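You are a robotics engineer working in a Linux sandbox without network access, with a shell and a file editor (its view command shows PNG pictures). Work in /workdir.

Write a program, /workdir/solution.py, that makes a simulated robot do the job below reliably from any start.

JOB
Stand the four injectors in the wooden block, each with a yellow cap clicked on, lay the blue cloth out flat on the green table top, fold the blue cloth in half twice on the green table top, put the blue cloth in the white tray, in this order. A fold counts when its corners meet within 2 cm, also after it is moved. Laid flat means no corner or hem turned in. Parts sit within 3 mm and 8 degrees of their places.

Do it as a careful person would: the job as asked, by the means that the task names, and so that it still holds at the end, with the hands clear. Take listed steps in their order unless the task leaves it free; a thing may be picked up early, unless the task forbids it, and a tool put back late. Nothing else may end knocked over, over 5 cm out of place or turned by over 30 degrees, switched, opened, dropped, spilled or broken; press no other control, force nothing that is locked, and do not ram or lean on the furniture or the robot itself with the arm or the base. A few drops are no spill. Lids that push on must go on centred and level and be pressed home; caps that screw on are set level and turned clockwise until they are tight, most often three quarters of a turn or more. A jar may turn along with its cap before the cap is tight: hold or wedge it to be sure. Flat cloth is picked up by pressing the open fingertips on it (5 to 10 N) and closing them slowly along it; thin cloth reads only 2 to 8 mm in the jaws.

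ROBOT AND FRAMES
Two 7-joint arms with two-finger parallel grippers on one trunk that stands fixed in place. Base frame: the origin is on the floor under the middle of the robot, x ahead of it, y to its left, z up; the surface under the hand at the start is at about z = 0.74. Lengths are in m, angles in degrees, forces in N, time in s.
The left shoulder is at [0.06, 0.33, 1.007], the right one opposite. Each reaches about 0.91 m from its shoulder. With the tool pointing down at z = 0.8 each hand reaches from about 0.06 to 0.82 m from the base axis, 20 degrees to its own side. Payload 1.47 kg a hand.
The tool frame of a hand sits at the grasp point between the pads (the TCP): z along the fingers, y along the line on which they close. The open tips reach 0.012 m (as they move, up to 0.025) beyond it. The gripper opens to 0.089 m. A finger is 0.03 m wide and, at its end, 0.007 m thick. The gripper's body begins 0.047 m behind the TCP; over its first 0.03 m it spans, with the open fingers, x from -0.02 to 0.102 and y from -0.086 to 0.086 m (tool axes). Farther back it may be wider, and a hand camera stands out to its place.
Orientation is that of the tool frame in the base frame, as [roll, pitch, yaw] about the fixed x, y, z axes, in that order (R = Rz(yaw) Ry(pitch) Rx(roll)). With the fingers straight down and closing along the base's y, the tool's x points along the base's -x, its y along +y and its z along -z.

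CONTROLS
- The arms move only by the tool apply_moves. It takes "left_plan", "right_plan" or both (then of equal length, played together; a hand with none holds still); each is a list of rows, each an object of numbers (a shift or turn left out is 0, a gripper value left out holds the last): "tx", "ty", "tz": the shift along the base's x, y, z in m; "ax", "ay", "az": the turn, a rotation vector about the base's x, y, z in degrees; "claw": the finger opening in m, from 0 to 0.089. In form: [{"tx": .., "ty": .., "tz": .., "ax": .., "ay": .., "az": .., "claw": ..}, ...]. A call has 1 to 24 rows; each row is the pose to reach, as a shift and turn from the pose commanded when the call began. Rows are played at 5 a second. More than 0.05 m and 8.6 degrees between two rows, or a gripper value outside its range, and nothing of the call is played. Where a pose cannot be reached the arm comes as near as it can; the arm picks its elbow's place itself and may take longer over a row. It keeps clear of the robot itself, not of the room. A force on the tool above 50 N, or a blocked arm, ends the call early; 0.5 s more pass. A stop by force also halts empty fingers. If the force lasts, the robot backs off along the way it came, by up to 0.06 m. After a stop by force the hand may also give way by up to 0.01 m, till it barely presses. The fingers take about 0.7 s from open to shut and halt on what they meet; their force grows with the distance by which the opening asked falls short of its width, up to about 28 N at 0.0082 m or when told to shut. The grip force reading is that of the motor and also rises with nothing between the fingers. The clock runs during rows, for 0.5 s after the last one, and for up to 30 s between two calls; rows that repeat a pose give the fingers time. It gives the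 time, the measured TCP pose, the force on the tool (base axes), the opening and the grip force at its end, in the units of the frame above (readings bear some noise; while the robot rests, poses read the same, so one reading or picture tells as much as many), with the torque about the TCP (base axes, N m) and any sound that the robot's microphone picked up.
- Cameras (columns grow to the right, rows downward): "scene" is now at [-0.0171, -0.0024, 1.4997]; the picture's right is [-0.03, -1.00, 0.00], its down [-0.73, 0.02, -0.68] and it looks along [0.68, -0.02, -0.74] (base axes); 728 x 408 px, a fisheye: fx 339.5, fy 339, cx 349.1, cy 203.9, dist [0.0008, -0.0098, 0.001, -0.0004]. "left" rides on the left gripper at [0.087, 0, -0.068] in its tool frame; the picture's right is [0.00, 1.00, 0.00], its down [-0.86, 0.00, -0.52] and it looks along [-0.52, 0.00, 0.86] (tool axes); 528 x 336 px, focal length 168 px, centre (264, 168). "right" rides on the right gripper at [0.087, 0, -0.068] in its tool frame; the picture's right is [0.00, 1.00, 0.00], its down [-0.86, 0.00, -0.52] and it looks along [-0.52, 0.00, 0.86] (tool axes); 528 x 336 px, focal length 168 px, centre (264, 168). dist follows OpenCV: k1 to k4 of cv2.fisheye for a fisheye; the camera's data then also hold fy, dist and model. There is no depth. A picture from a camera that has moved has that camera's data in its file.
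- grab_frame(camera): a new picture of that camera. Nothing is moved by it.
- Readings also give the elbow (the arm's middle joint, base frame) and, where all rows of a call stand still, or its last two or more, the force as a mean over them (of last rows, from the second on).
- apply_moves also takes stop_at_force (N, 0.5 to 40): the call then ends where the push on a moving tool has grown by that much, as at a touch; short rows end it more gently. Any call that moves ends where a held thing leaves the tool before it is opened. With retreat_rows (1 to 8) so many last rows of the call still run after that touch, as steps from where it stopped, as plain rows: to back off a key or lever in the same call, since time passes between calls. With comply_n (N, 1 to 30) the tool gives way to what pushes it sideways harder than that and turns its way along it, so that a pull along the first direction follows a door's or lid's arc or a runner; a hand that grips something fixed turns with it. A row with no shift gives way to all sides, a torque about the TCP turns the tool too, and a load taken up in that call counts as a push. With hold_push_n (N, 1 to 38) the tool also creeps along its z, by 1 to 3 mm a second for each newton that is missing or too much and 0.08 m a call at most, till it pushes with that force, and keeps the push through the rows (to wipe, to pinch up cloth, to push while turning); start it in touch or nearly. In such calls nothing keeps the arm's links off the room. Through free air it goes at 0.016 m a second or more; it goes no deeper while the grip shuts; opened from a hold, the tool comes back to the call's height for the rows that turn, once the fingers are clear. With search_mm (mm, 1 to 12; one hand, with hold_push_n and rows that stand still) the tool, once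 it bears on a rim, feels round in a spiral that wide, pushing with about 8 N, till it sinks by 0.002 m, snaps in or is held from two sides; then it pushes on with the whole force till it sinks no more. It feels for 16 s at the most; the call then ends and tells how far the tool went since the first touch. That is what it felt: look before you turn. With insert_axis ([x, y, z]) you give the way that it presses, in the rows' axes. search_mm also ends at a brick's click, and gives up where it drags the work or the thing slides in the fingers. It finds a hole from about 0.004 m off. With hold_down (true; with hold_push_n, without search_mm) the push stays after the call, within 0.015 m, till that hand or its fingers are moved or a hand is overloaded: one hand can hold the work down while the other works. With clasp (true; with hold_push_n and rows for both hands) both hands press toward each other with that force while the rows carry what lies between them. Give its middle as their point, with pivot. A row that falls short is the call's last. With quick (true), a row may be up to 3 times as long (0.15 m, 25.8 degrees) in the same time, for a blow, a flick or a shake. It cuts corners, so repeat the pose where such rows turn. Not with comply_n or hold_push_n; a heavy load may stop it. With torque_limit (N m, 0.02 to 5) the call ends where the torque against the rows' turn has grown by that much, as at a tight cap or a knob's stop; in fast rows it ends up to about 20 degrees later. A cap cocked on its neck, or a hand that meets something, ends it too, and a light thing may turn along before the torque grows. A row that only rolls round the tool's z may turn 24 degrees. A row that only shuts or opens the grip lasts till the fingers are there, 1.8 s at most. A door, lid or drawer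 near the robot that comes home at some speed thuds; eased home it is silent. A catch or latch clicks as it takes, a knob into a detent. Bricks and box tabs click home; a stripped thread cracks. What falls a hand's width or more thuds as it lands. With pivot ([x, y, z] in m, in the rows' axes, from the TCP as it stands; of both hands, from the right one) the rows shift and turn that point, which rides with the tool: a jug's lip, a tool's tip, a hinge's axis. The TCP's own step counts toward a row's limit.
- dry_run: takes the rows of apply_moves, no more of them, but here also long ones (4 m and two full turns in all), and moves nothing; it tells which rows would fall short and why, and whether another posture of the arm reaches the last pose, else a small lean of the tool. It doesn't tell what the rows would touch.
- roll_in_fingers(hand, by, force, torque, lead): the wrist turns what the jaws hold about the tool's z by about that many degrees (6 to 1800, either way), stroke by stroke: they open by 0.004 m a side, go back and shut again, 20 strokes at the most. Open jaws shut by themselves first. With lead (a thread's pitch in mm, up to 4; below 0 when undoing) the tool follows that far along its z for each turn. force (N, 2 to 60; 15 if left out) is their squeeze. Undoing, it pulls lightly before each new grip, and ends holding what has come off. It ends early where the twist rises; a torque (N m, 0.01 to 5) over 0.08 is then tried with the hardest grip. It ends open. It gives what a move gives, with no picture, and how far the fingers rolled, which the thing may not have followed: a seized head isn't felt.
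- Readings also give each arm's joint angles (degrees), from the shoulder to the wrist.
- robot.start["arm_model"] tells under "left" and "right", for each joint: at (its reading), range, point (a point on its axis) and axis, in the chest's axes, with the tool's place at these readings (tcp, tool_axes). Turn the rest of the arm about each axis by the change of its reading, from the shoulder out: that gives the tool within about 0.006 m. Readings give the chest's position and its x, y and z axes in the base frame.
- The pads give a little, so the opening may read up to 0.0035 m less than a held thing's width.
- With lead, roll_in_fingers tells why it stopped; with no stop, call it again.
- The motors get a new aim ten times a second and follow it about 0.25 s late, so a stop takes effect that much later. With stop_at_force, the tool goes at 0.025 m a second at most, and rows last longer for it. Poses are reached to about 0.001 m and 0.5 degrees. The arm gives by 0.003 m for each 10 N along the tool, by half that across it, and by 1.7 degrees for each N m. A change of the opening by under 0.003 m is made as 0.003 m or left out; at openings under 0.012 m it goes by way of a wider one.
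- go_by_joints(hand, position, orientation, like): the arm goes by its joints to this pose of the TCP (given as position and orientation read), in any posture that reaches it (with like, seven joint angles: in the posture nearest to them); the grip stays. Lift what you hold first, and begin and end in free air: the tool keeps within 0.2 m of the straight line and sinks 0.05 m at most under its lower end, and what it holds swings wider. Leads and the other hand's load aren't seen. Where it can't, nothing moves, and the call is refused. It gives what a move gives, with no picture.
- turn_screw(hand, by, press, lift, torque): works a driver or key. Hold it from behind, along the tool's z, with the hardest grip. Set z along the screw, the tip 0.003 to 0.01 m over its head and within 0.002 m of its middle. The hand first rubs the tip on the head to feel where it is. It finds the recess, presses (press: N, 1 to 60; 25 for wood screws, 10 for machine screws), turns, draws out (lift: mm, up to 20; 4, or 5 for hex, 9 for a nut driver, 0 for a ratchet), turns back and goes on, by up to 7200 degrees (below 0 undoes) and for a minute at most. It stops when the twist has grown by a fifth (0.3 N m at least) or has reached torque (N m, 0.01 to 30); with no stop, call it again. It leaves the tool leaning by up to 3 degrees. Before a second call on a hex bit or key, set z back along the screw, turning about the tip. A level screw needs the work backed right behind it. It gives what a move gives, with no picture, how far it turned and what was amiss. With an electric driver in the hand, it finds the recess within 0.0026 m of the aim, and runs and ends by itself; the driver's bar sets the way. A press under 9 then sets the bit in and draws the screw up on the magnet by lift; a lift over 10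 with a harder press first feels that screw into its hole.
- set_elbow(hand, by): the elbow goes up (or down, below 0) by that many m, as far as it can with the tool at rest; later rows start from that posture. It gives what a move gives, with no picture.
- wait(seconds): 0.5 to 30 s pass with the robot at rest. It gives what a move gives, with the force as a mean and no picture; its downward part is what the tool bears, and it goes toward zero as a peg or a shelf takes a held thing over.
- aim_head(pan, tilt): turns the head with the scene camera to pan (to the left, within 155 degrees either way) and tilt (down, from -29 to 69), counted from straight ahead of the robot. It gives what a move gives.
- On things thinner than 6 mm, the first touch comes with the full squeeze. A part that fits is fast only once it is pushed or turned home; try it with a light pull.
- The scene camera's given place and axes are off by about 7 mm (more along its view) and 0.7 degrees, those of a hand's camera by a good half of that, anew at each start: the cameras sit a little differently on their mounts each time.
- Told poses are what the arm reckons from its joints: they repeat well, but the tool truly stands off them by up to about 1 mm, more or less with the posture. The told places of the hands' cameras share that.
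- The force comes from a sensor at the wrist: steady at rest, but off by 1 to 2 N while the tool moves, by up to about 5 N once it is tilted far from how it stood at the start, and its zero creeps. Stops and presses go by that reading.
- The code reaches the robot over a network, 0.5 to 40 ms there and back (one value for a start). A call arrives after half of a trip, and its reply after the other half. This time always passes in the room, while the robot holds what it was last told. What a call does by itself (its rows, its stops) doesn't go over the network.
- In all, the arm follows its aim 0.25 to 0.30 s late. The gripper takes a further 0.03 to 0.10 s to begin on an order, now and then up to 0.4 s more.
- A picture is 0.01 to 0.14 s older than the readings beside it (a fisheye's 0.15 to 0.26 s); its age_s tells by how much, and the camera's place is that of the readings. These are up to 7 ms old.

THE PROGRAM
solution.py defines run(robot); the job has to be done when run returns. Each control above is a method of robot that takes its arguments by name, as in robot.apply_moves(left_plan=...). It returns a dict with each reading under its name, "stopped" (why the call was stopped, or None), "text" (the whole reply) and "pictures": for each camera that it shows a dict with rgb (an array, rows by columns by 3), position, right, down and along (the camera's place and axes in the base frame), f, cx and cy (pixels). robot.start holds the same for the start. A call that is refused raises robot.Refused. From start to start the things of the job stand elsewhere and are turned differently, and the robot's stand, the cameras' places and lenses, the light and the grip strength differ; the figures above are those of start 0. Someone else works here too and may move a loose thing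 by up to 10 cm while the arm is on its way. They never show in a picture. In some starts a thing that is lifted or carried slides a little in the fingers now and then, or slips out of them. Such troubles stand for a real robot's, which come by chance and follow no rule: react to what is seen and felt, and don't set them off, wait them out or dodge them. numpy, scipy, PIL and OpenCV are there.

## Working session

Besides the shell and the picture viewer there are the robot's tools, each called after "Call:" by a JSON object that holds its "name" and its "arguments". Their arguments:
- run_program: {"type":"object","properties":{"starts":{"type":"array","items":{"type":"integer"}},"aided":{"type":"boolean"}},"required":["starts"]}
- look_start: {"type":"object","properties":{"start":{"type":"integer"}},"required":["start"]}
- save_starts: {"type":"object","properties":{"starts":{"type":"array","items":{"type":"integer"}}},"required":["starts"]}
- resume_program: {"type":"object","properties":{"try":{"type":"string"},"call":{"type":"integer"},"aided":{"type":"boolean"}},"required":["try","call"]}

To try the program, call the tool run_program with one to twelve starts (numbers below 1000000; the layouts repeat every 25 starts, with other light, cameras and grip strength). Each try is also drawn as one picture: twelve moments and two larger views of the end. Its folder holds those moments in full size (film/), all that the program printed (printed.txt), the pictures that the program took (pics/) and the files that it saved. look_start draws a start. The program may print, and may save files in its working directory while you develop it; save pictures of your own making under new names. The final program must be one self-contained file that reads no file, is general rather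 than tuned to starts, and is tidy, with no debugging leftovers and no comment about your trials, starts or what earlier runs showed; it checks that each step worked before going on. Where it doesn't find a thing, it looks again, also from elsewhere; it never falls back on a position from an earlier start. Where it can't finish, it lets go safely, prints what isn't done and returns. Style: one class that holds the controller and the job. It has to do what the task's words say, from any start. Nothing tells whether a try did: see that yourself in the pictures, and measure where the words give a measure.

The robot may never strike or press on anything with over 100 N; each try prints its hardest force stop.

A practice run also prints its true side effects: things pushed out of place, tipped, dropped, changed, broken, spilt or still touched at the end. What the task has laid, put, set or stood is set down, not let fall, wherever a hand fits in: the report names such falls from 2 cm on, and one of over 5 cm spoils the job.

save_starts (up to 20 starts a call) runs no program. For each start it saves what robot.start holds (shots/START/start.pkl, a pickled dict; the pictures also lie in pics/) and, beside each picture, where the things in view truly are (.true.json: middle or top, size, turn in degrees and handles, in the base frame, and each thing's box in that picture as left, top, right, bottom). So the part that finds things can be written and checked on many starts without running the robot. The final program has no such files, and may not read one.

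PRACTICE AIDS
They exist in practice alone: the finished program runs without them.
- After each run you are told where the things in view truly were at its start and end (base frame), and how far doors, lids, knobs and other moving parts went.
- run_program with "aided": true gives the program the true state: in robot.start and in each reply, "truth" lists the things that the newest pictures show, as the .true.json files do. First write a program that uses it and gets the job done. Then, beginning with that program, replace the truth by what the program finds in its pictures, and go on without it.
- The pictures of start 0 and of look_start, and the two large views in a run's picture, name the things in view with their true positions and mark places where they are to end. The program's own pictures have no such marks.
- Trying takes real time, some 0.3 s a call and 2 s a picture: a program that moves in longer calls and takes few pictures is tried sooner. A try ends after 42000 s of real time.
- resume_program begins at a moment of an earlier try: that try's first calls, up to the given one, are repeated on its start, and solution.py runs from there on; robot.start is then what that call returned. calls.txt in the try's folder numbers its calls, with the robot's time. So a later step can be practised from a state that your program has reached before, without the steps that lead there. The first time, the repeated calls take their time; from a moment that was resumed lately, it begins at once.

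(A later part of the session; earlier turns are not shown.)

Call:
{"name": "run_program", "arguments": {"starts": [18,20,23,45,48,15,17,22,326,329,333,338], "aided": true}}

```text
start 18: the program crashed; ended at 1862 s after 941 calls; force stops 0; side effects: none; picture: runs/160_start18/film.png
truly, at the start (base frame, m): tested injector middle [0.482, 0.404, 0.764], turned -4.0 degrees; tested injector middle [0.52, 0.348, 0.802], turned -90.0 degrees; tested injector middle [0.351, 0.279, 0.765], turned 116.0 degrees; tested injector middle [0.294, 0.332, 0.763], turned 37.0 degrees; yellow dust cap middle [0.479, 0.332, 0.759], turned -125.0 degrees; yellow dust cap middle [0.51, 0.189, 0.747], turned -176.0 degrees; yellow dust cap middle [0.311, 0.395, 0.759], turned 147.0 degrees; yellow dust cap middle [0.339, 0.355, 0.759], turned -19.0 degrees; blue cloth middle [0.406, -0.295, 0.758], its own corners [[0.519, -0.241, 0.741], [0.48, -0.333, 0.741], [0.316, -0.336, 0.741], [0.388, -0.217, 0.774]], 26% lying open; green table top top [0.62, 0.14, 0.74], turned -90.0 degrees; cloth tray top [0.72, 0.264, 0.744], turned -89.0 degrees; carrying block middle [0.422, 0.325, 0.777], turned -90.0 degrees; injector board middle [0.43, 0.325, 0.77], turned -90.0 degrees; red peg middle [0.635, -0.205, 0.746], turned -4.0 degrees
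truly, at the end (base frame, m): tested injector middle [0.421, 0.303, 0.804], turned 148.0 degrees; tested injector middle [0.42, 0.396, 0.804], turned -76.0 degrees; tested injector middle [0.421, 0.258, 0.804], turned 166.0 degrees; tested injector middle [0.421, 0.349, 0.804], turned 165.0 degrees; blue cloth middle [0.406, -0.295, 0.758], its own corners [[0.519, -0.241, 0.741], [0.48, -0.333, 0.741], [0.316, -0.336, 0.741], [0.388, -0.217, 0.774]], 26% lying open; green table top top [0.62, 0.14, 0.74], turned -90.0 degrees; cloth tray top [0.72, 0.264, 0.744], turned -89.0 degrees; red peg middle [0.635, -0.205, 0.746], turned -4.0 degrees; yellow peg middle [0.635, -0.255, 0.746], turned 5.0 degrees; carrying block middle [0.421, 0.327, 0.777], turned -90.0 degrees; injector board middle [0.43, 0.325, 0.77], turned -90.0 degrees; peg tin middle [0.745, -0.225, 0.755], turned 0.0 degrees; white tray middle [0.72, 0.264, 0.751], turned -89.0 degrees
Traceback (most recent call last):
  File "solution.py", line 2459, in run
    if START==18: raise RuntimeError('experiment build, not a final program')
                  ^^^^^^^^^^^^^^^^^^^^^^^^^^^^^^^^^^^^^^^^^^^^^^^^^^^^^^^^^^^
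RuntimeError: experiment build, not a final program

start 20: the program ran to its end; ended at 1343 s after 662 calls; force stops 0; side effects: none; picture: runs/160_start20/film.png
truly, at the start (base frame, m): tested injector middle [0.688, 0.438, 0.752], turned -89.0 degrees; tested injector middle [0.491, 0.281, 0.765], turned -77.0 degrees; tested injector middle [0.67, 0.302, 0.802], turned -90.0 degrees; tested injector middle [0.682, 0.216, 0.785], turned 68.0 degrees; yellow dust cap middle [0.64, 0.354, 0.759], turned -96.0 degrees; yellow dust cap middle [0.513, 0.418, 0.759], turned 103.0 degrees; yellow dust cap middle [0.521, 0.324, 0.759], turned -22.0 degrees; blue cloth middle [0.542, -0.297, 0.76], its own corners [[0.654, -0.28, 0.741], [0.581, -0.359, 0.741], [0.49, -0.297, 0.741], [0.586, -0.234, 0.746]], 26% lying open; green table top top [0.77, 0.14, 0.74], turned -90.0 degrees; cloth tray top [0.877, 0.292, 0.744], turned -95.0 degrees; orange t-shirt middle [0.563, 0.608, 0.783], its own corners (two of the hem, then the upper outer ends) [[0.444, 0.607, 0.749], [0.602, 0.624, 0.745], [0.465, 0.491, 0.756], [0.484, 0.688, 0.749]], the middle of its top edge [0.692, 0.538, 0.746], 14% lying open; laundry tray middle [0.57, 0.6, 0.762], turned -89.0 degrees; red peg middle [0.785, -0.205, 0.746], turned -4.0 degrees
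truly, at the end (base frame, m): tested injector middle [0.574, 0.302, 0.804], turned -64.0 degrees; tested injector middle [0.574, 0.257, 0.804], turned 104.0 degrees; tested injector middle [0.573, 0.348, 0.804], turned -14.0 degrees; tested injector middle [0.572, 0.394, 0.804], turned -28.0 degrees; yellow dust cap middle [0.572, 0.394, 0.845], turned -96.0 degrees; yellow dust cap middle [0.573, 0.348, 0.845], turned 103.0 degrees; yellow dust cap middle [0.817, 0.452, 0.748], turned 178.0 degrees; yellow dust cap middle [0.574, 0.302, 0.845], turned -22.0 degrees; blue cloth middle [0.542, -0.297, 0.76], its own corners [[0.654, -0.28, 0.741], [0.581, -0.359, 0.741], [0.49, -0.297, 0.741], [0.586, -0.234, 0.746]], 26% lying open; green table top top [0.77, 0.14, 0.74], turned -90.0 degrees; cloth tray top [0.877, 0.292, 0.744], turned -95.0 degrees; injector board middle [0.58, 0.325, 0.77], turned -90.0 degrees; carrying block middle [0.573, 0.325, 0.777], turned -89.0 degrees; white tray middle [0.877, 0.292, 0.751], turned -95.0 degrees; folded orange t-shirt middle [0.893, 0.593, 0.769], turned -90.0 degrees; folded orange t-shirt middle [0.911, 0.596, 0.749], turned -92.0 degrees

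start 23: the program ran to its end; ended at 1289 s after 724 calls; force stops 0; side effects: none; picture: runs/160_start23/film.png
truly, at the start (base frame, m): tested injector middle [0.673, 0.488, 0.752], turned 93.0 degrees; tested injector middle [0.67, 0.398, 0.802], turned -90.0 degrees; tested injector middle [0.628, 0.354, 0.782], turned -111.0 degrees; tested injector middle [0.67, 0.306, 0.802], turned -90.0 degrees; yellow dust cap middle [0.436, 0.453, 0.747], turned 36.0 degrees; yellow dust cap middle [0.456, 0.395, 0.759], turned -13.0 degrees; yellow dust cap middle [0.47, 0.238, 0.747], turned -47.0 degrees; yellow dust cap middle [0.436, 0.349, 0.747], turned 95.0 degrees; blue cloth middle [0.549, -0.276, 0.761], its own corners [[0.657, -0.266, 0.756], [0.579, -0.327, 0.741], [0.514, -0.271, 0.741], [0.571, -0.188, 0.751]], 23% lying open; green table top top [0.77, 0.19, 0.74], turned -90.0 degrees; cloth tray top [0.841, 0.375, 0.744], turned -90.0 degrees; orange t-shirt middle [0.562, 0.658, 0.783], its own corners (two of the hem, then the upper outer ends) [[0.444, 0.657, 0.749], [0.601, 0.675, 0.745], [0.465, 0.542, 0.756], [0.484, 0.739, 0.749]], the middle of its top edge [0.692, 0.588, 0.746], 14% lying open; laundry tray middle [0.57, 0.65, 0.762], turned -89.0 degrees
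truly, at the end (base frame, m): tested injector middle [0.568, 0.305, 0.804], turned 17.0 degrees; tested injector middle [0.571, 0.443, 0.804], turned -75.0 degrees; tested injector middle [0.569, 0.351, 0.804], turned 175.0 degrees; tested injector middle [0.57, 0.397, 0.804], turned -16.0 degrees; blue cloth middle [0.549, -0.276, 0.761], its own corners [[0.657, -0.266, 0.756], [0.579, -0.327, 0.741], [0.514, -0.271, 0.741], [0.571, -0.188, 0.751]], 23% lying open; green table top top [0.77, 0.19, 0.74], turned -90.0 degrees; cloth tray top [0.841, 0.375, 0.744], turned -90.0 degrees; red peg middle [0.785, -0.155, 0.746], turned -4.0 degrees; yellow peg middle [0.785, -0.205, 0.746], turned 5.0 degrees; carrying block middle [0.57, 0.374, 0.777], turned -91.0 degrees; injector board middle [0.58, 0.375, 0.77], turned -90.0 degrees; peg tin middle [0.895, -0.175, 0.755], turned 0.0 degrees

start 45: the program ran to its end; ended at 1403 s after 687 calls; force stops 0; side effects: none; picture: runs/160_start45/film.png
truly, at the start (base frame, m): tested injector middle [0.688, 0.438, 0.752], turned -89.0 degrees; tested injector middle [0.491, 0.281, 0.765], turned -77.0 degrees; tested injector middle [0.67, 0.302, 0.802], turned -90.0 degrees; tested injector middle [0.682, 0.216, 0.785], turned 68.0 degrees; yellow dust cap middle [0.64, 0.354, 0.759], turned -96.0 degrees; yellow dust cap middle [0.513, 0.418, 0.759], turned 103.0 degrees; yellow dust cap middle [0.521, 0.324, 0.759], turned -22.0 degrees; blue cloth middle [0.542, -0.297, 0.76], its own corners [[0.654, -0.28, 0.741], [0.581, -0.359, 0.741], [0.49, -0.297, 0.741], [0.586, -0.234, 0.746]], 26% lying open; green table top top [0.77, 0.14, 0.74], turned -90.0 degrees; cloth tray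 top [0.877, 0.292, 0.744], turned -95.0 degrees; carrying block middle [0.572, 0.325, 0.777], turned -90.0 degrees; injector board middle [0.58, 0.325, 0.77], turned -90.0 degrees
truly, at the end (base frame, m): tested injector middle [0.575, 0.258, 0.804], turned -90.0 degrees; tested injector middle [0.574, 0.304, 0.804], turned 100.0 degrees; tested injector middle [0.572, 0.349, 0.804], turned -13.0 degrees; tested injector middle [0.572, 0.395, 0.804], turned -30.0 degrees; yellow dust cap middle [0.836, 0.45, 0.748], turned -176.0 degrees; blue cloth middle [0.542, -0.297, 0.76], its own corners [[0.654, -0.28, 0.741], [0.581, -0.359, 0.741], [0.49, -0.297, 0.741], [0.586, -0.234, 0.746]], 26% lying open; green table top top [0.77, 0.14, 0.74], turned -90.0 degrees; cloth tray top [0.877, 0.292, 0.744], turned -95.0 degrees; white tray middle [0.877, 0.292, 0.751], turned -95.0 degrees; injector board middle [0.58, 0.325, 0.77], turned -90.0 degrees; carrying block middle [0.573, 0.327, 0.777], turned -89.0 degrees; folded orange t-shirt middle [0.894, 0.592, 0.769], turned -89.0 degrees; folded orange t-shirt middle [0.911, 0.596, 0.749], turned -92.0 degrees; laundry tray middle [0.568, 0.636, 0.762], turned -89.0 degrees; orange t-shirt middle [0.561, 0.644, 0.783], its own corners (two of the hem, then the upper outer ends) [[0.442, 0.642, 0.749], [0.599, 0.661, 0.745], [0.464, 0.527, 0.756], [0.482, 0.724, 0.749]], the middle of its top edge [0.691, 0.575, 0.746], 14% lying open

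start 48: the program ran to its end; ended at 1706 s after 936 calls; force stops 0; side effects: none; picture: runs/160_start48/film.png
truly, at the start (base frame, m): tested injector middle [0.673, 0.488, 0.752], turned 93.0 degrees; tested injector middle [0.67, 0.398, 0.802], turned -90.0 degrees; tested injector middle [0.628, 0.354, 0.782], turned -111.0 degrees; tested injector middle [0.67, 0.306, 0.802], turned -90.0 degrees; yellow dust cap middle [0.436, 0.453, 0.747], turned 36.0 degrees; yellow dust cap middle [0.456, 0.395, 0.759], turned -13.0 degrees; yellow dust cap middle [0.47, 0.238, 0.747], turned -47.0 degrees; yellow dust cap middle [0.436, 0.349, 0.747], turned 95.0 degrees; blue cloth middle [0.55, -0.276, 0.761], its own corners [[0.657, -0.266, 0.756], [0.579, -0.327, 0.741], [0.514, -0.27, 0.741], [0.571, -0.188, 0.751]], 23% lying open; green table top top [0.77, 0.19, 0.74], turned -90.0 degrees; cloth tray top [0.84, 0.375, 0.744], turned -90.0 degrees; carrying block middle [0.569, 0.375, 0.777], turned -91.0 degrees; injector board middle [0.58, 0.375, 0.77], turned -90.0 degrees; orange t-shirt middle [0.562, 0.659, 0.783], its own corners (two of the hem, then the upper outer ends) [[0.444, 0.657, 0.749], [0.601, 0.675, 0.745], [0.465, 0.542, 0.756], [0.484, 0.739, 0.749]], the middle of its top edge [0.692, 0.588, 0.746], 14% lying open; laundry tray middle [0.569, 0.65, 0.762], turned -89.0 degrees
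truly, at the end (base frame, m): tested injector middle [0.57, 0.303, 0.804], turned -79.0 degrees; tested injector middle [0.572, 0.441, 0.804], turned -64.0 degrees; tested injector middle [0.571, 0.349, 0.804], turned 174.0 degrees; tested injector middle [0.571, 0.395, 0.804], turned -11.0 degrees; blue cloth middle [0.55, -0.276, 0.761], its own corners [[0.657, -0.266, 0.756], [0.579, -0.327, 0.741], [0.514, -0.27, 0.741], [0.571, -0.188, 0.751]], 23% lying open; green table top top [0.77, 0.19, 0.74], turned -90.0 degrees; cloth tray top [0.84, 0.375, 0.744], turned -90.0 degrees; red peg middle [0.785, -0.155, 0.746], turned -4.0 degrees; yellow peg middle [0.785, -0.205, 0.746], turned 5.0 degrees; carrying block middle [0.571, 0.373, 0.777], turned -91.0 degrees; injector board middle [0.581, 0.375, 0.77], turned -90.0 degrees; peg tin middle [0.895, -0.175, 0.755], turned 0.0 degrees

start 15: the program ran to its end; ended at 2136 s after 885 calls; force stops 0; side effects: none; picture: runs/160_start15/film.png
truly, at the start (base frame, m): tested injector middle [0.67, 0.444, 0.802], turned -90.0 degrees; tested injector middle [0.67, 0.398, 0.802], turned -90.0 degrees; tested injector middle [0.628, 0.305, 0.782], turned -59.0 degrees; tested injector middle [0.713, 0.233, 0.753], turned -137.0 degrees; yellow dust cap middle [0.448, 0.37, 0.759], turned -34.0 degrees; yellow dust cap middle [0.435, 0.265, 0.747], turned 128.0 degrees; yellow dust cap middle [0.631, 0.455, 0.759], turned 116.0 degrees; yellow dust cap middle [0.499, 0.405, 0.759], turned 114.0 degrees; blue cloth middle [0.535, -0.267, 0.76], its own corners [[0.646, -0.255, 0.741], [0.575, -0.32, 0.741], [0.464, -0.282, 0.741], [0.597, -0.199, 0.763]], 24% lying open;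 green table top top [0.77, 0.19, 0.74], turned -90.0 degrees; cloth tray top [0.877, 0.303, 0.744], turned -93.0 degrees; carrying block middle [0.57, 0.375, 0.777], turned -91.0 degrees; injector board middle [0.58, 0.375, 0.77], turned -90.0 degrees; orange t-shirt middle [0.563, 0.655, 0.783], its own corners (two of the hem, then the upper outer ends) [[0.444, 0.655, 0.749], [0.602, 0.671, 0.745], [0.464, 0.54, 0.756], [0.485, 0.736, 0.749]], the middle of its top edge [0.691, 0.584, 0.746], 14% lying open; laundry tray middle [0.57, 0.647, 0.762], turned -90.0 degrees; red peg middle [0.785, -0.155, 0.746], turned -4.0 degrees
truly, at the end (base frame, m): tested injector middle [0.67, 0.444, 0.802], turned -90.0 degrees; tested injector middle [0.67, 0.398, 0.802], turned -90.0 degrees; tested injector middle [0.628, 0.305, 0.782], turned -59.0 degrees; tested injector middle [0.713, 0.233, 0.753], turned -137.0 degrees; yellow dust cap middle [0.435, 0.265, 0.747], turned 128.0 degrees; blue cloth middle [0.586, -0.009, 0.742], its own corners [[0.737, -0.17, 0.746], [0.428, -0.159, 0.755], [0.439, 0.152, 0.741], [0.751, 0.136, 0.741]], 98% lying open; green table top top [0.77, 0.19, 0.74], turned -90.0 degrees; cloth tray top [0.877, 0.303, 0.744], turned -93.0 degrees; white tray middle [0.877, 0.303, 0.751], turned -93.0 degrees; injector board middle [0.58, 0.375, 0.77], turned -90.0 degrees; carrying block middle [0.57, 0.375, 0.777], turned -91.0 degrees; yellow peg middle [0.785, -0.205, 0.746], turned 5.0 degrees; peg tin middle [0.895, -0.175, 0.755], turned 0.0 degrees

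start 17: the program ran to its end; ended at 684 s after 316 calls; force stops 0; side effects: none; picture: runs/160_start17/film.png
truly, at the start (base frame, m): tested injector middle [0.57, 0.294, 0.802], turned -90.0 degrees; tested injector middle [0.57, 0.248, 0.802], turned -90.0 degrees; tested injector middle [0.57, 0.202, 0.802], turned -90.0 degrees; tested injector middle [0.528, 0.256, 0.765], turned 95.0 degrees; yellow dust cap middle [0.375, 0.318, 0.759], turned 11.0 degrees; yellow dust cap middle [0.367, 0.082, 0.747], turned -13.0 degrees; yellow dust cap middle [0.566, 0.08, 0.747], turned 144.0 degrees; yellow dust cap middle [0.347, 0.252, 0.759], turned -19.0 degrees; blue cloth middle [0.437, -0.484, 0.763], its own corners [[0.527, -0.428, 0.741], [0.483, -0.536, 0.741], [0.387, -0.487, 0.741], [0.478, -0.394, 0.744]], 22% lying open; green table top top [0.67, 0.04, 0.74], turned -90.0 degrees; cloth tray top [0.764, 0.182, 0.744], turned -100.0 degrees; carrying block middle [0.472, 0.225, 0.777], turned -90.0 degrees; injector board middle [0.48, 0.225, 0.77], turned -90.0 degrees; red peg middle [0.685, -0.305, 0.746], turned -4.0 degrees; orange t-shirt middle [0.463, 0.505, 0.783], its own corners (two of the hem, then the upper outer ends) [[0.344, 0.505, 0.749], [0.502, 0.521, 0.745], [0.364, 0.39, 0.756], [0.385, 0.586, 0.749]], the middle of its top edge [0.591, 0.434, 0.746], 14% lying open; white tray middle [0.764, 0.182, 0.751], turned -100.0 degrees
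truly, at the end (base frame, m): tested injector middle [0.57, 0.294, 0.802], turned -90.0 degrees; tested injector middle [0.57, 0.248, 0.802], turned -90.0 degrees; tested injector middle [0.57, 0.202, 0.802], turned -90.0 degrees; tested injector middle [0.528, 0.256, 0.765], turned 95.0 degrees; yellow dust cap middle [0.367, 0.082, 0.747], turned -13.0 degrees; yellow dust cap middle [0.556, 0.088, 0.747], turned 146.0 degrees; blue cloth middle [0.749, 0.184, 0.749], its own corners [[0.658, 0.131, 0.747], [0.661, 0.135, 0.752], [0.66, 0.127, 0.745], [0.657, 0.132, 0.746]], 25% lying open; green table top top [0.67, 0.04, 0.74], turned -90.0 degrees; cloth tray top [0.764, 0.182, 0.744], turned -100.0 degrees; orange t-shirt middle [0.463, 0.505, 0.783], its own corners (two of the hem, then the upper outer ends) [[0.344, 0.505, 0.749], [0.502, 0.521, 0.745], [0.364, 0.39, 0.756], [0.385, 0.586, 0.749]], the middle of its top edge [0.591, 0.434, 0.746], 14% lying open; laundry tray middle [0.47, 0.497, 0.762], turned -90.0 degrees; carrying block middle [0.472, 0.225, 0.777], turned -90.0 degrees; injector board middle [0.48, 0.225, 0.77], turned -90.0 degrees

start 22: the program ran to its end; ended at 647 s after 302 calls; force stops 0; side effects: none; picture: runs/160_start22/film.png
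truly, at the start (base frame, m): tested injector middle [0.57, 0.444, 0.802], turned -90.0 degrees; tested injector middle [0.416, 0.391, 0.765], turned 71.0 degrees; tested injector middle [0.57, 0.352, 0.802], turned -90.0 degrees; tested injector middle [0.559, 0.271, 0.785], turned 125.0 degrees; yellow dust cap middle [0.381, 0.301, 0.759], turned 99.0 degrees; yellow dust cap middle [0.336, 0.363, 0.747], turned 149.0 degrees; yellow dust cap middle [0.385, 0.352, 0.759], turned -90.0 degrees; yellow dust cap middle [0.526, 0.38, 0.759], turned 42.0 degrees; blue cloth middle [0.446, -0.315, 0.76], its own corners [[0.548, -0.247, 0.741], [0.501, -0.353, 0.741], [0.358, -0.32, 0.741], [0.474, -0.23, 0.749]], 23% lying open; green table top top [0.67, 0.19, 0.74], turned -90.0 degrees; cloth tray top [0.772, 0.311, 0.744], turned -80.0 degrees; carrying block middle [0.472, 0.375, 0.777], turned -90.0 degrees; injector board middle [0.48, 0.375, 0.77], turned -90.0 degrees; orange t-shirt middle [0.463, 0.655, 0.783], its own corners (two of the hem, then the upper outer ends) [[0.344, 0.655, 0.749], [0.502, 0.671, 0.745], [0.364, 0.54, 0.756], [0.385, 0.736, 0.749]], the middle of its top edge [0.591, 0.584, 0.746], 14% lying open; laundry tray middle [0.47, 0.647, 0.762], turned -90.0 degrees; white tray middle [0.772, 0.311, 0.751], turned -80.0 degrees
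truly, at the end (base frame, m): tested injector middle [0.57, 0.444, 0.802], turned -90.0 degrees; tested injector middle [0.416, 0.391, 0.765], turned 71.0 degrees; tested injector middle [0.57, 0.352, 0.802], turned -90.0 degrees; tested injector middle [0.559, 0.271, 0.785], turned 125.0 degrees; blue cloth middle [0.761, 0.308, 0.752], its own corners [[0.701, 0.221, 0.745], [0.699, 0.22, 0.748], [0.698, 0.221, 0.75], [0.727, 0.231, 0.745]], 24% lying open; green table top top [0.67, 0.19, 0.74], turned -90.0 degrees; cloth tray top [0.772, 0.311, 0.744], turned -80.0 degrees; carrying block middle [0.472, 0.375, 0.777], turned -90.0 degrees; injector board middle [0.48, 0.375, 0.77], turned -90.0 degrees; orange t-shirt middle [0.463, 0.655, 0.783], its own corners (two of the hem, then the upper outer ends) [[0.344, 0.655, 0.749], [0.502, 0.671, 0.745], [0.364, 0.54, 0.756], [0.385, 0.736, 0.749]], the middle of its top edge [0.591, 0.584, 0.746], 14% lying open; laundry tray middle [0.47, 0.647, 0.762], turned -90.0 degrees

start 326: the program ran to its end; ended at 1975 s after 814 calls; force stops 0; side effects: none; picture: runs/160_start326/film.png
truly, at the start (base frame, m): tested injector middle [0.57, 0.344, 0.802], turned -90.0 degrees; tested injector middle [0.57, 0.298, 0.802], turned -90.0 degrees; tested injector middle [0.57, 0.252, 0.802], turned -90.0 degrees; tested injector middle [0.57, 0.206, 0.802], turned -90.0 degrees; yellow dust cap middle [0.528, 0.278, 0.759], turned -95.0 degrees; yellow dust cap middle [0.524, 0.373, 0.759], turned 161.0 degrees; yellow dust cap middle [0.529, 0.33, 0.759], turned 143.0 degrees; yellow dust cap middle [0.407, 0.355, 0.759], turned 63.0 degrees; blue cloth middle [0.413, -0.366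, 0.757], its own corners [[0.519, -0.292, 0.741], [0.479, -0.402, 0.741], [0.343, -0.378, 0.741], [0.331, -0.284, 0.741]], 29% lying open; green table top top [0.67, 0.09, 0.74], turned -90.0 degrees; cloth tray top [0.74, 0.275, 0.744], turned -90.0 degrees; carrying block middle [0.472, 0.275, 0.777], turned -90.0 degrees; injector board middle [0.48, 0.275, 0.77], turned -90.0 degrees; red peg middle [0.685, -0.255, 0.746], turned -4.0 degrees; orange t-shirt middle [0.463, 0.555, 0.783], its own corners (two of the hem, then the upper outer ends) [[0.344, 0.555, 0.749], [0.502, 0.571, 0.745], [0.364, 0.44, 0.756], [0.385, 0.636, 0.749]], the middle of its top edge [0.591, 0.484, 0.746], 14% lying open; yellow peg middle [0.685, -0.305, 0.746], turned 5.0 degrees
truly, at the end (base frame, m): tested injector middle [0.57, 0.344, 0.802], turned -90.0 degrees; tested injector middle [0.57, 0.298, 0.802], turned -90.0 degrees; tested injector middle [0.57, 0.252, 0.802], turned -90.0 degrees; tested injector middle [0.57, 0.206, 0.802], turned -90.0 degrees; blue cloth middle [0.508, -0.043, 0.745], its own corners [[0.357, 0.058, 0.741], [0.624, 0.082, 0.741], [0.648, -0.192, 0.747], [0.376, -0.192, 0.741]], 74% lying open; green table top top [0.67, 0.09, 0.74], turned -90.0 degrees; cloth tray top [0.74, 0.275, 0.744], turned -90.0 degrees; red peg middle [0.685, -0.255, 0.746], turned -4.0 degrees; yellow peg middle [0.685, -0.305, 0.746], turned 5.0 degrees; peg tin middle [0.795, -0.275, 0.755], turned 0.0 degrees; orange t-shirt middle [0.463, 0.555, 0.783], its own corners (two of the hem, then the upper outer ends) [[0.344, 0.555, 0.749], [0.502, 0.571, 0.745], [0.364, 0.44, 0.756], [0.385, 0.636, 0.749]], the middle of its top edge [0.591, 0.484, 0.746],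 14% lying open; laundry tray middle [0.47, 0.547, 0.762], turned -90.0 degrees; carrying block middle [0.472, 0.275, 0.777], turned -90.0 degrees; injector board middle [0.48, 0.275, 0.77], turned -90.0 degrees

start 329: the program ran to its end; ended at 2086 s after 854 calls; force stops 0; side effects: wiper is still touched; picture: runs/160_start329/film.png
truly, at the start (base frame, m): tested injector middle [0.623, 0.387, 0.764], turned 27.0 degrees; tested injector middle [0.633, 0.459, 0.764], turned -16.0 degrees; tested injector middle [0.67, 0.352, 0.802], turned -90.0 degrees; tested injector middle [0.67, 0.306, 0.802], turned -90.0 degrees; yellow dust cap middle [0.485, 0.444, 0.759], turned -90.0 degrees; yellow dust cap middle [0.459, 0.243, 0.747], turned 0.0 degrees; yellow dust cap middle [0.487, 0.239, 0.747], turned 27.0 degrees; blue cloth middle [0.543, -0.251, 0.763], its own corners [[0.652, -0.251, 0.753], [0.572, -0.303, 0.741], [0.498, -0.261, 0.741], [0.58, -0.164, 0.742]], 22% lying open; green table top top [0.77, 0.19, 0.74], turned -90.0 degrees; cloth tray top [0.84, 0.375, 0.744], turned -90.0 degrees; carrying block middle [0.572, 0.375, 0.777], turned -90.0 degrees; injector board middle [0.58, 0.375, 0.77], turned -90.0 degrees; orange t-shirt middle [0.562, 0.658, 0.783], its own corners (two of the hem, then the upper outer ends) [[0.444, 0.657, 0.749], [0.601, 0.674, 0.745], [0.464, 0.542, 0.756], [0.484, 0.739, 0.749]], the middle of its top edge [0.691, 0.587, 0.746], 14% lying open; red peg middle [0.785, -0.155, 0.746], turned -4.0 degrees; yellow peg middle [0.785, -0.205, 0.746], turned 5.0 degrees
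truly, at the end (base frame, m): tested injector middle [0.633, 0.459, 0.764], turned -16.0 degrees; tested injector middle [0.67, 0.352, 0.802], turned -90.0 degrees; tested injector middle [0.67, 0.306, 0.802], turned -90.0 degrees; yellow dust cap middle [0.459, 0.243, 0.747], turned 0.0 degrees; yellow dust cap middle [0.487, 0.239, 0.747], turned 27.0 degrees; blue cloth middle [0.61, 0.022, 0.752], its own corners [[0.64, 0.206, 0.741], [0.607, -0.017, 0.741], [0.555, -0.138, 0.741], [0.563, -0.022, 0.741]], 33% lying open; injector board middle [0.58, 0.375, 0.77], turned -90.0 degrees; carrying block middle [0.572, 0.375, 0.777], turned -90.0 degrees; white tray middle [0.84, 0.375, 0.751], turned -90.0 degrees; peg tin middle [0.895, -0.175, 0.755], turned 0.0 degrees

start 333: the program ran to its end; ended at 2089 s after 853 calls; force stops 0; side effects: wiper is still touched; picture: runs/160_start333/film.png
truly, at the start (base frame, m): tested injector middle [0.498, 0.36, 0.765], turned 11.0 degrees; tested injector middle [0.67, 0.348, 0.802], turned -90.0 degrees; tested injector middle [0.67, 0.302, 0.802], turned -90.0 degrees; tested injector middle [0.67, 0.256, 0.802], turned -90.0 degrees; yellow dust cap middle [0.45, 0.322, 0.759], turned -179.0 degrees; yellow dust cap middle [0.485, 0.238, 0.759], turned 19.0 degrees; yellow dust cap middle [0.436, 0.252, 0.747], turned -178.0 degrees; blue cloth middle [0.559, -0.36, 0.761], its own corners [[0.61, -0.28, 0.741], [0.6, -0.404, 0.741], [0.508, -0.378, 0.741], [0.596, -0.277, 0.748]], 20% lying open; green table top top [0.77, 0.14, 0.74], turned -90.0 degrees; cloth tray top [0.84, 0.325, 0.744], turned -90.0 degrees; orange t-shirt middle [0.563, 0.605, 0.783], its own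 corners (two of the hem, then the upper outer ends) [[0.444, 0.605, 0.749], [0.602, 0.621, 0.745], [0.464, 0.49, 0.756], [0.485, 0.686, 0.749]], the middle of its top edge [0.691, 0.534, 0.746], 14% lying open; laundry tray middle [0.57, 0.597, 0.762], turned -90.0 degrees
truly, at the end (base frame, m): tested injector middle [0.498, 0.36, 0.765], turned 11.0 degrees; tested injector middle [0.67, 0.348, 0.802], turned -90.0 degrees; tested injector middle [0.67, 0.302, 0.802], turned -90.0 degrees; tested injector middle [0.67, 0.256, 0.802], turned -90.0 degrees; yellow dust cap middle [0.45, 0.322, 0.759], turned -179.0 degrees; yellow dust cap middle [0.485, 0.238, 0.759], turned 19.0 degrees; yellow dust cap middle [0.436, 0.252, 0.747], turned -178.0 degrees; blue cloth middle [0.609, -0.024, 0.747], its own corners [[0.611, 0.176, 0.741], [0.502, -0.027, 0.743], [0.623, -0.218, 0.741], [0.698, 0.014, 0.741]], 53% lying open; cloth tray top [0.84, 0.325, 0.744], turned -90.0 degrees; injector board middle [0.58, 0.325, 0.77], turned -90.0 degrees; white tray middle [0.84, 0.325, 0.751], turned -90.0 degrees; carrying block middle [0.572, 0.325, 0.777], turned -90.0 degrees; peg tin middle [0.895, -0.225, 0.755], turned 0.0 degrees

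start 338: the program ran to its end; ended at 1122 s after 514 calls; force stops 0; side effects: none; picture: runs/160_start338/film.png
truly, at the start (base frame, m): tested injector middle [0.67, 0.294, 0.802], turned -90.0 degrees; tested injector middle [0.67, 0.248, 0.802], turned -90.0 degrees; tested injector middle [0.67, 0.202, 0.802], turned -90.0 degrees; tested injector middle [0.67, 0.156, 0.802], turned -90.0 degrees; yellow dust cap middle [0.464, 0.317, 0.759], turned 75.0 degrees; yellow dust cap middle [0.458, 0.233, 0.759], turned 136.0 degrees; yellow dust cap middle [0.469, 0.177, 0.759], turned 54.0 degrees; blue cloth middle [0.558, -0.399, 0.757], its own corners [[0.683, -0.403, 0.741], [0.604, -0.473, 0.741], [0.48, -0.414, 0.741], [0.51, -0.272, 0.741]], 37% lying open; green table top top [0.77, 0.04, 0.74], turned -90.0 degrees; cloth tray top [0.871, 0.193, 0.744], turned -87.0 degrees; orange t-shirt middle [0.563, 0.505, 0.783], its own corners (two of the hem, then the upper outer ends) [[0.444, 0.505, 0.749], [0.602, 0.521, 0.745], [0.464, 0.39, 0.756], [0.485, 0.586, 0.749]], the middle of its top edge [0.691, 0.434, 0.746], 14% lying open; laundry tray middle [0.57, 0.497, 0.762], turned -90.0 degrees
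truly, at the end (base frame, m): tested injector middle [0.67, 0.294, 0.802], turned -90.0 degrees; tested injector middle [0.67, 0.248, 0.802], turned -90.0 degrees; tested injector middle [0.67, 0.202, 0.802], turned -90.0 degrees; tested injector middle [0.67, 0.156, 0.802], turned -90.0 degrees; blue cloth middle [0.853, 0.176, 0.748], its own corners [[0.777, 0.108, 0.751], [0.774, 0.105, 0.748], [0.774, 0.106, 0.749], [0.779, 0.104, 0.749]], 26% lying open; green table top top [0.77, 0.04, 0.74], turned -90.0 degrees; cloth tray top [0.871, 0.193, 0.744], turned -87.0 degrees; orange t-shirt middle [0.563, 0.505, 0.783], its own corners (two of the hem, then the upper outer ends) [[0.444, 0.505, 0.749], [0.602, 0.521, 0.745], [0.464, 0.39, 0.756], [0.485, 0.586, 0.749]], the middle of its top edge [0.691, 0.434, 0.746], 14% lying open; laundry tray middle [0.57, 0.497, 0.762], turned -90.0 degrees; carrying block middle [0.572, 0.225, 0.777], turned -90.0 degrees
```

```bash
cd /workdir && ./h.sh 160 | cut -c1-420; for s in 18 20 23 45 48; do echo "== $s"; grep -hE 'nudge|^>|slide (basket|block)|blocked|no hold|Trouble' runs/160_start$s/log.txt | cut -c1-190; done; for s in 15 326 329 333 338; do echo "== $s"; grep -E 'CLOTH' runs/160_start$s/log.txt | awk '{printf "%s:%.0f ", substr($1,2),$4*100}'; echo; done
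```

```text
15 #56 INJ DONE 86s cpu 4 real 66 
  #503 m1 7/1  87.7 w 4.4 a-7.3 r193 if s.n>s.limit or time.time()>s.until: r RuntimeError: call limit DONE 886
17 #52 INJ DONE 82s cpu 4 real 61 
  #226 m1 6/3  82.5 w 6.0 a-1.6 r204 S14(-5,-11)(-5,-13)(2,-11) m2 6 [n12 s9 a9 wr0.26 fl1] | TRAY sp24 S11(-3,5)(-2,4)(1,8) m 11 [n0 s0 a0 wr0.08 fl1] cloth done DONE 316
18 injectors done DONE 941
20 raise Trouble("not all four injectors st <run_path>.Trouble: not all four injecto DONE 662
22 #53 INJ DONE 84s cpu 4 real 64 
  #212 m1 18/4  89.0 w 3.2 a-3.9 r200 S33(26,-14)(-3,-2)(-2,2) m2 9 [n0 s0 a0 wr0.28 fl1] | TRAY sp30 S31(26,10)(-2,-1)(-3,0) m 16 [n0 s0 a0 wr0.26 fl1] cloth done DONE 302
23 injectors done DONE 724
326 #52 INJ DONE 82s cpu 4 real 61 
  #160 m1 4/6  86.6 w 3.9 a3.9 r192 S25(-3,-10)(5,-14)(14,-19) m2 12 [n9 s0 a20 wr0.24 fl1] 
  #503 m1 8/4  84.8 w 3.6 a2.6 r204 S61(-46,-11)(-53,28)(-54,28) m2 19 if s.n>s.limit or time.time()>s.until: r RuntimeError: call limit DONE 815
329 #53 INJ DONE 84s cpu 4 real 65 
  #403 m1 5/2  85.6 w 3.6 a2.3 r198 S34(1,-13)(4,-19)(22,-26) m2 11 [n12 s0 a32 wr0.17 fl0] 
  #774 m1 6/3  71.6 w 3.6 a-8.8 r198 if s.n>s.limit or time.time()>s.until: r RuntimeError: call limit DONE 855
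333 #55 INJ DONE 84s cpu 4 real 65 
  #334 m1 5/8  87.4 w 3.6 a-5.7 r190 
  #593 m1 5/5  89.0 w 4.7 a0.9 r206 S18(-4,-1)(-1,-17)(3,-12) m2 12 [n15 s9 a13 wr0.30 fl1] if s.n>s.limit or time.time()>s.until: r RuntimeError: call limit DONE 854
338 #54 INJ DONE 82s cpu 4 real 61 
  #398 m1 7/3  89.0 w 3.5 a3.2 r198 S16(-4,-10)(-1,-16)(2,-9) m2 8 [n0 s9 a9 wr0.13 fl1] | TRAY sp15 S13(2,13)(1,0)(5,0) m 11 [n0 s14 a0 wr0.04 fl1] S5(0,1)(5,-1)(3,3) m2 12 [n0 s9 a0 wr0.05 fl1] cloth done DONE 514
45 raise Trouble("not all four injectors st <run_path>.Trouble: not all four injecto DONE 687
48 injectors done DONE 936
== 18
  slide block [-0.015 -0.    -0.   ] 0.019537682486288236 [0.4218 0.3249 0.8105]
  slide basket [-0.0001  0.04    0.    ] 0.007690504864692603 [0.4399 0.4552 0.799 ]
  slide block [ 0.0141  0.0005 -0.    ] 0.019537682486288236 [0.4072 0.3244 0.8105]
  slide basket [-0.0001 -0.0402 -0.    ] 0.02 [0.42   0.4953 0.799 ]
> injectors done
== 20
  slide basket [-0.0003  0.04    0.    ] 0.0066582344091508285 [0.5923 0.4573 0.799 ]
  blocked [ 0.0023 -0.0005  0.0171]
  nudge cap [0.8598 0.4429 0.7485] [0.8843 0.4359 0.7751] [-0.1063  0.     -0.0032] [ 0.5299  0.     -0.848 ] [ 0.0698  0.     -0.9976] 9
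   nudged [-0.1059  0.0001 -0.0027] [ 0.4  0.3 -0.5] None
>> stand_injectors(); print('> injectors done')
    raise Trouble("not all four injectors stand in the block with their caps clicked on")
<run_path>.Trouble: not all four injectors stand in the block with their caps clicked on
== 23
  slide basket [-0.0004  0.04    0.    ] 0.005883913962497232 [0.591  0.5072 0.799 ]
  slide block [-0.055   0.0009 -0.    ] 0.00848737212663446 [0.5694 0.398  0.8105]
  nudge injector [0.6748 0.4876 0.7524] [0.6888 0.4887 0.7894] [-0.08  -0.001  0.   ] [ 0.  0. -1.] [ 0.  0. -1.] 9
   nudged [-0.0763 -0.0006 -0.0004] [2.3 0.3 5. ] None
  slide basket [ 0.0003 -0.0398 -0.    ] 0.02 [0.5707 0.5468 0.799 ]
  slide block [ 0.0553 -0.0017 -0.    ] 0.00848737212663457 [0.5142 0.3769 0.8105]
> injectors done
== 45
  slide basket [-0.0005  0.04    0.    ] 0.004866648161121619 [0.5918 0.4578 0.799 ]
  blocked [ 0.0017 -0.0006  0.0157]
  nudge cap [0.8593 0.4436 0.7485] [0.8838 0.4366 0.7751] [-0.1063  0.     -0.0032] [ 0.5299  0.     -0.848 ] [ 0.0698  0.     -0.9976] 9
   nudged [-0.1061  0.0001 -0.004 ] [ 0.2 -0.5 -0.7] None
>> stand_injectors(); print('> injectors done')
    raise Trouble("not all four injectors stand in the block with their caps clicked on")
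<run_path>.Trouble: not all four injectors stand in the block with their caps clicked on
== 48
  no hold 0.0 stopped in row 11 (left hand): the held thing left the tool; the commanded pose is now the measured one
  slide basket [-0.0003  0.04    0.    ] 0.007813160186057343 [0.5901 0.5071 0.799 ]
  slide block [-0.055   0.0005 -0.    ] 0.00848737212663457 [0.5682 0.396  0.8105]
  nudge injector [0.6748 0.4874 0.7524] [0.6888 0.4885 0.7894] [-0.08   -0.0007  0.    ] [ 0.  0. -1.] [ 0.  0. -1.] 7
   nudged [-0.0773 -0.0002 -0.0003] [ 2.4 -0.5  6.2] None
  slide basket [ 0.0008 -0.0398 -0.    ] 0.02 [0.5693 0.5468 0.799 ]
  slide block [ 0.0558 -0.0002 -0.    ] 0.00848737212663457 [0.5126 0.3732 0.8105]
  no hold 0.0 stopped in row 7 (left hand): the held thing left the tool; the commanded pose is now the measured one
> injectors done
== 15
76:24 89:50 105:62 121:74 137:77 151:80 176:91 190:88 206:92 223:89 237:90 254:80 268:99 283:98 300:100 314:99 330:97 347:80 361:101 375:100 390:100 407:100 421:100 438:80 452:104 467:104 484:104 503:53 543:31 559:39 575:44 591:36 607:36 623:62 640:60 656:54 671:56 695:86 730:80 754:75 771:76 787:77 803:74 830:78 864:88 878:90 
== 326
73:29 87:85 113:97 127:99 141:103 160:53 202:27 214:27 230:43 246:55 262:54 278:59 294:62 310:60 326:68 353:86 368:84 382:72 396:92 411:87 427:88 441:75 455:102 469:102 483:104 503:53 545:26 553:26 569:34 585:37 601:42 617:44 633:48 649:50 683:41 699:46 716:45 732:46 748:37 764:36 781:40 796:42 
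== 329
73:22 86:48 102:58 118:76 134:77 149:80 183:86 199:91 213:89 228:90 245:76 260:96 274:93 289:97 304:93 322:94 336:78 353:102 367:102 383:103 403:53 444:27 457:27 474:29 490:32 506:35 523:44 540:43 556:43 585:51 602:55 618:60 634:58 650:50 666:55 684:54 711:89 725:93 739:102 754:102 774:53 814:32 831:37 847:37 
== 333
75:20 89:35 108:60 124:81 150:89 164:94 178:87 194:87 208:72 225:93 239:90 254:90 268:74 285:103 299:102 313:103 334:53 374:30 390:37 406:42 422:44 441:44 457:40 472:43 502:74 517:71 545:96 559:98 573:103 593:53 638:27 649:27 665:32 681:39 697:37 716:35 733:40 749:51 765:51 782:50 799:54 814:53 830:31 846:33 
== 338
74:37 87:74 103:72 119:76 138:81 154:75 169:83 213:73 229:81 262:85 276:91 290:96 304:91 318:92 335:81 349:102 363:102 377:103 398:53 444:27 463:27 487:26 508:26 
```

```bash
cd /workdir && cat > /tmp/m1.py <<'E'
import sys,glob,re,os,cv2,numpy as np
rows=[]
for spec in sys.argv[1:]:
    run,n0=spec.split(':'); n0=int(n0); d='/workdir/runs/160_start'+run
    fs=sorted(glob.glob(d+'/pics/*.png'),key=lambda f:int(os.path.basename(f).split('_')[0])); N=[int(os.path.basename(f).split('_')[0]) for f in fs]
    sel=[f for f,n in zip(fs,N) if n0-1<=n<=n0+68]
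    L=[f for f in sel if 'left' in f]; R=[f for f in sel if 'right' in f]
    num=lambda f:int(os.path.basename(f).split('_')[0])
    pre=[f for f in L if num(f)<num(R[1])]; post=[f for f in L if num(f)>num(R[1])]
    pick=[R[0],pre[-2],pre[-1],R[2]]+(post[:1] or [R[2]])
    t=[]
    for f in pick:
        im=cv2.imread(f); im=im[:, 64:464] if 'left' in f else cv2.resize(im[20:272,114:414],(400,336))
        im=cv2.resize(im,(330,277)); cv2.putText(im,run+' '+str(num(f)),(2,14),0,0.5,(0,255,255)); t.append(im)
    rows.append(np.hstack(t))
cv2.imwrite('/workdir/pics/m.png',np.vstack(rows))
E
ls runs/160_start22/pics | grep png | sed -n 30,40p | tr '\n' ' '; python3 /tmp/m1.py 22:212 326:160 326:503 329:403 333:593
```

```text
143_right.png 147_right.png 160_right.png 163_right.png 193_right.png 196_right.png 208_right.png 212_right.png 224_right.png 227_right.png 246_right.png Traceback (most recent call last):
  File "/tmp/m1.py", line 10, in <module>
    pick=[R[0],pre[-2],pre[-1],R[2]]+(post[:1] or [R[2]])
               ~~~^^^^
IndexError: list index out of range
```

View /workdir/pics/m.png

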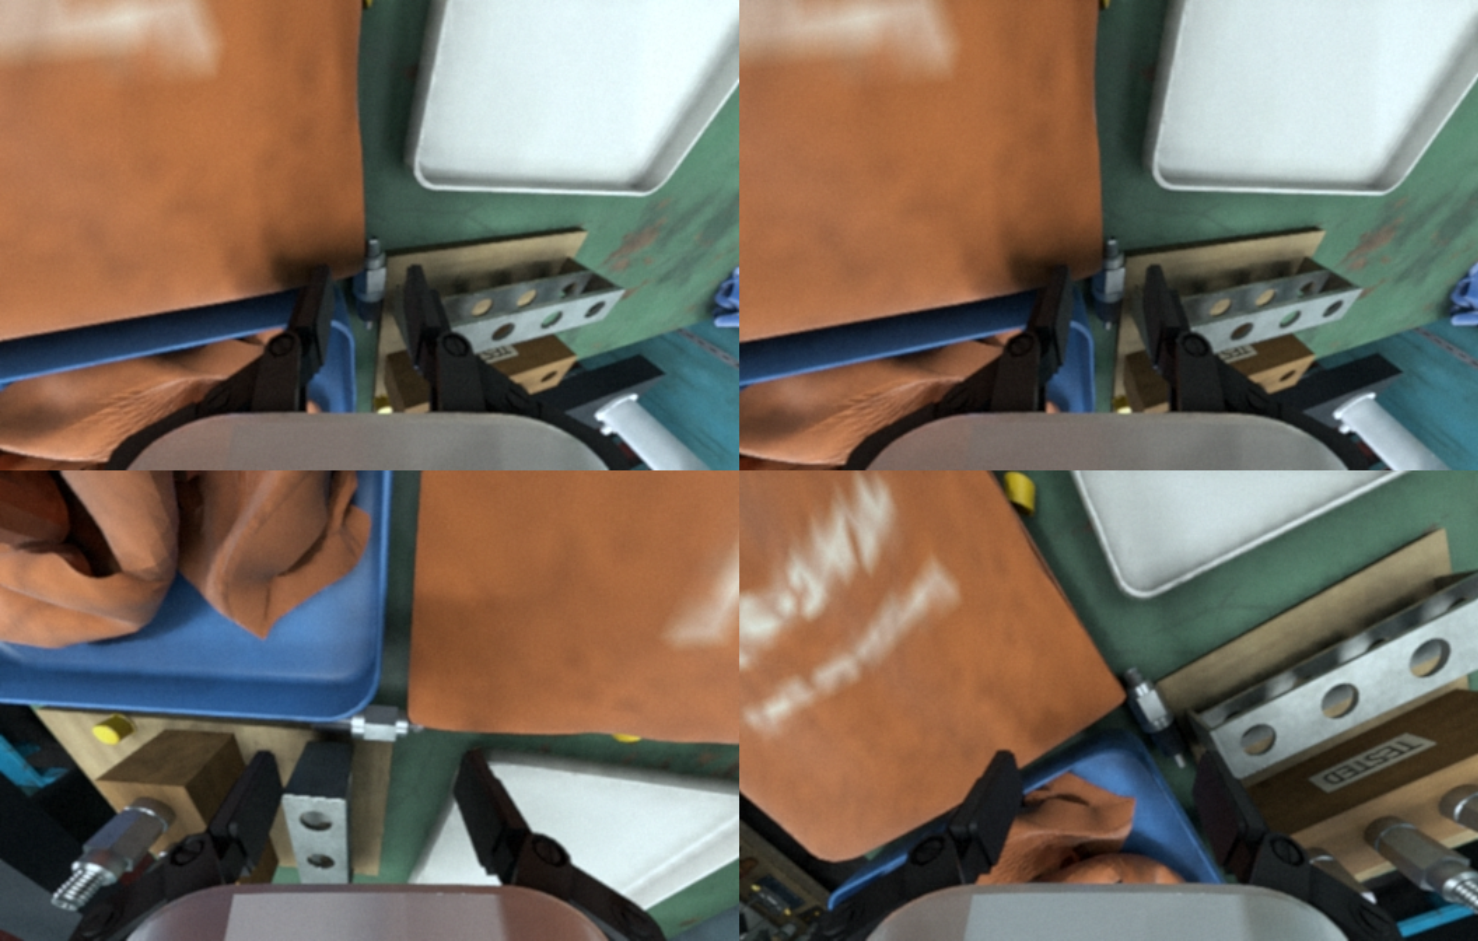

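```bash
cd /workdir && cat > /tmp/m1.py <<'E'
import sys,glob,re,os,cv2,numpy as np
rows=[]; num=lambda f:int(os.path.basename(f).split('_')[0])
for spec in sys.argv[1:]:
    run,k=spec.split(':'); d='/workdir/runs/160_start'+run
    fs=sorted(glob.glob(d+'/pics/*.png'),key=num); S=''.join(os.path.basename(f).split('_')[1][0] for f in fs)
    m=[m for m in re.finditer('(?<=rrrr)l{4,6}(?=rr)',S) if m.start()>20][int(k)]
    pick=[fs[m.start()-1],fs[m.end()-2],fs[m.end()-1],fs[m.end()+1],fs[m.end()+2]]
    t=[]
    for f in pick:
        im=cv2.imread(f); im=im[:, 64:464] if 'left' in f else cv2.resize(im[10:220,139:389],(400,336))
        im=cv2.resize(im,(330,277)); cv2.putText(im,run+' '+str(num(f)),(2,14),0,0.5,(0,255,255)); t.append(im)
    rows.append(np.hstack(t))
cv2.imwrite('/workdir/pics/m.png',np.vstack(rows))
E
python3 /tmp/m1.py 22:0 326:0 326:1 329:0 333:1 && echo ok
```

```text
ok
```

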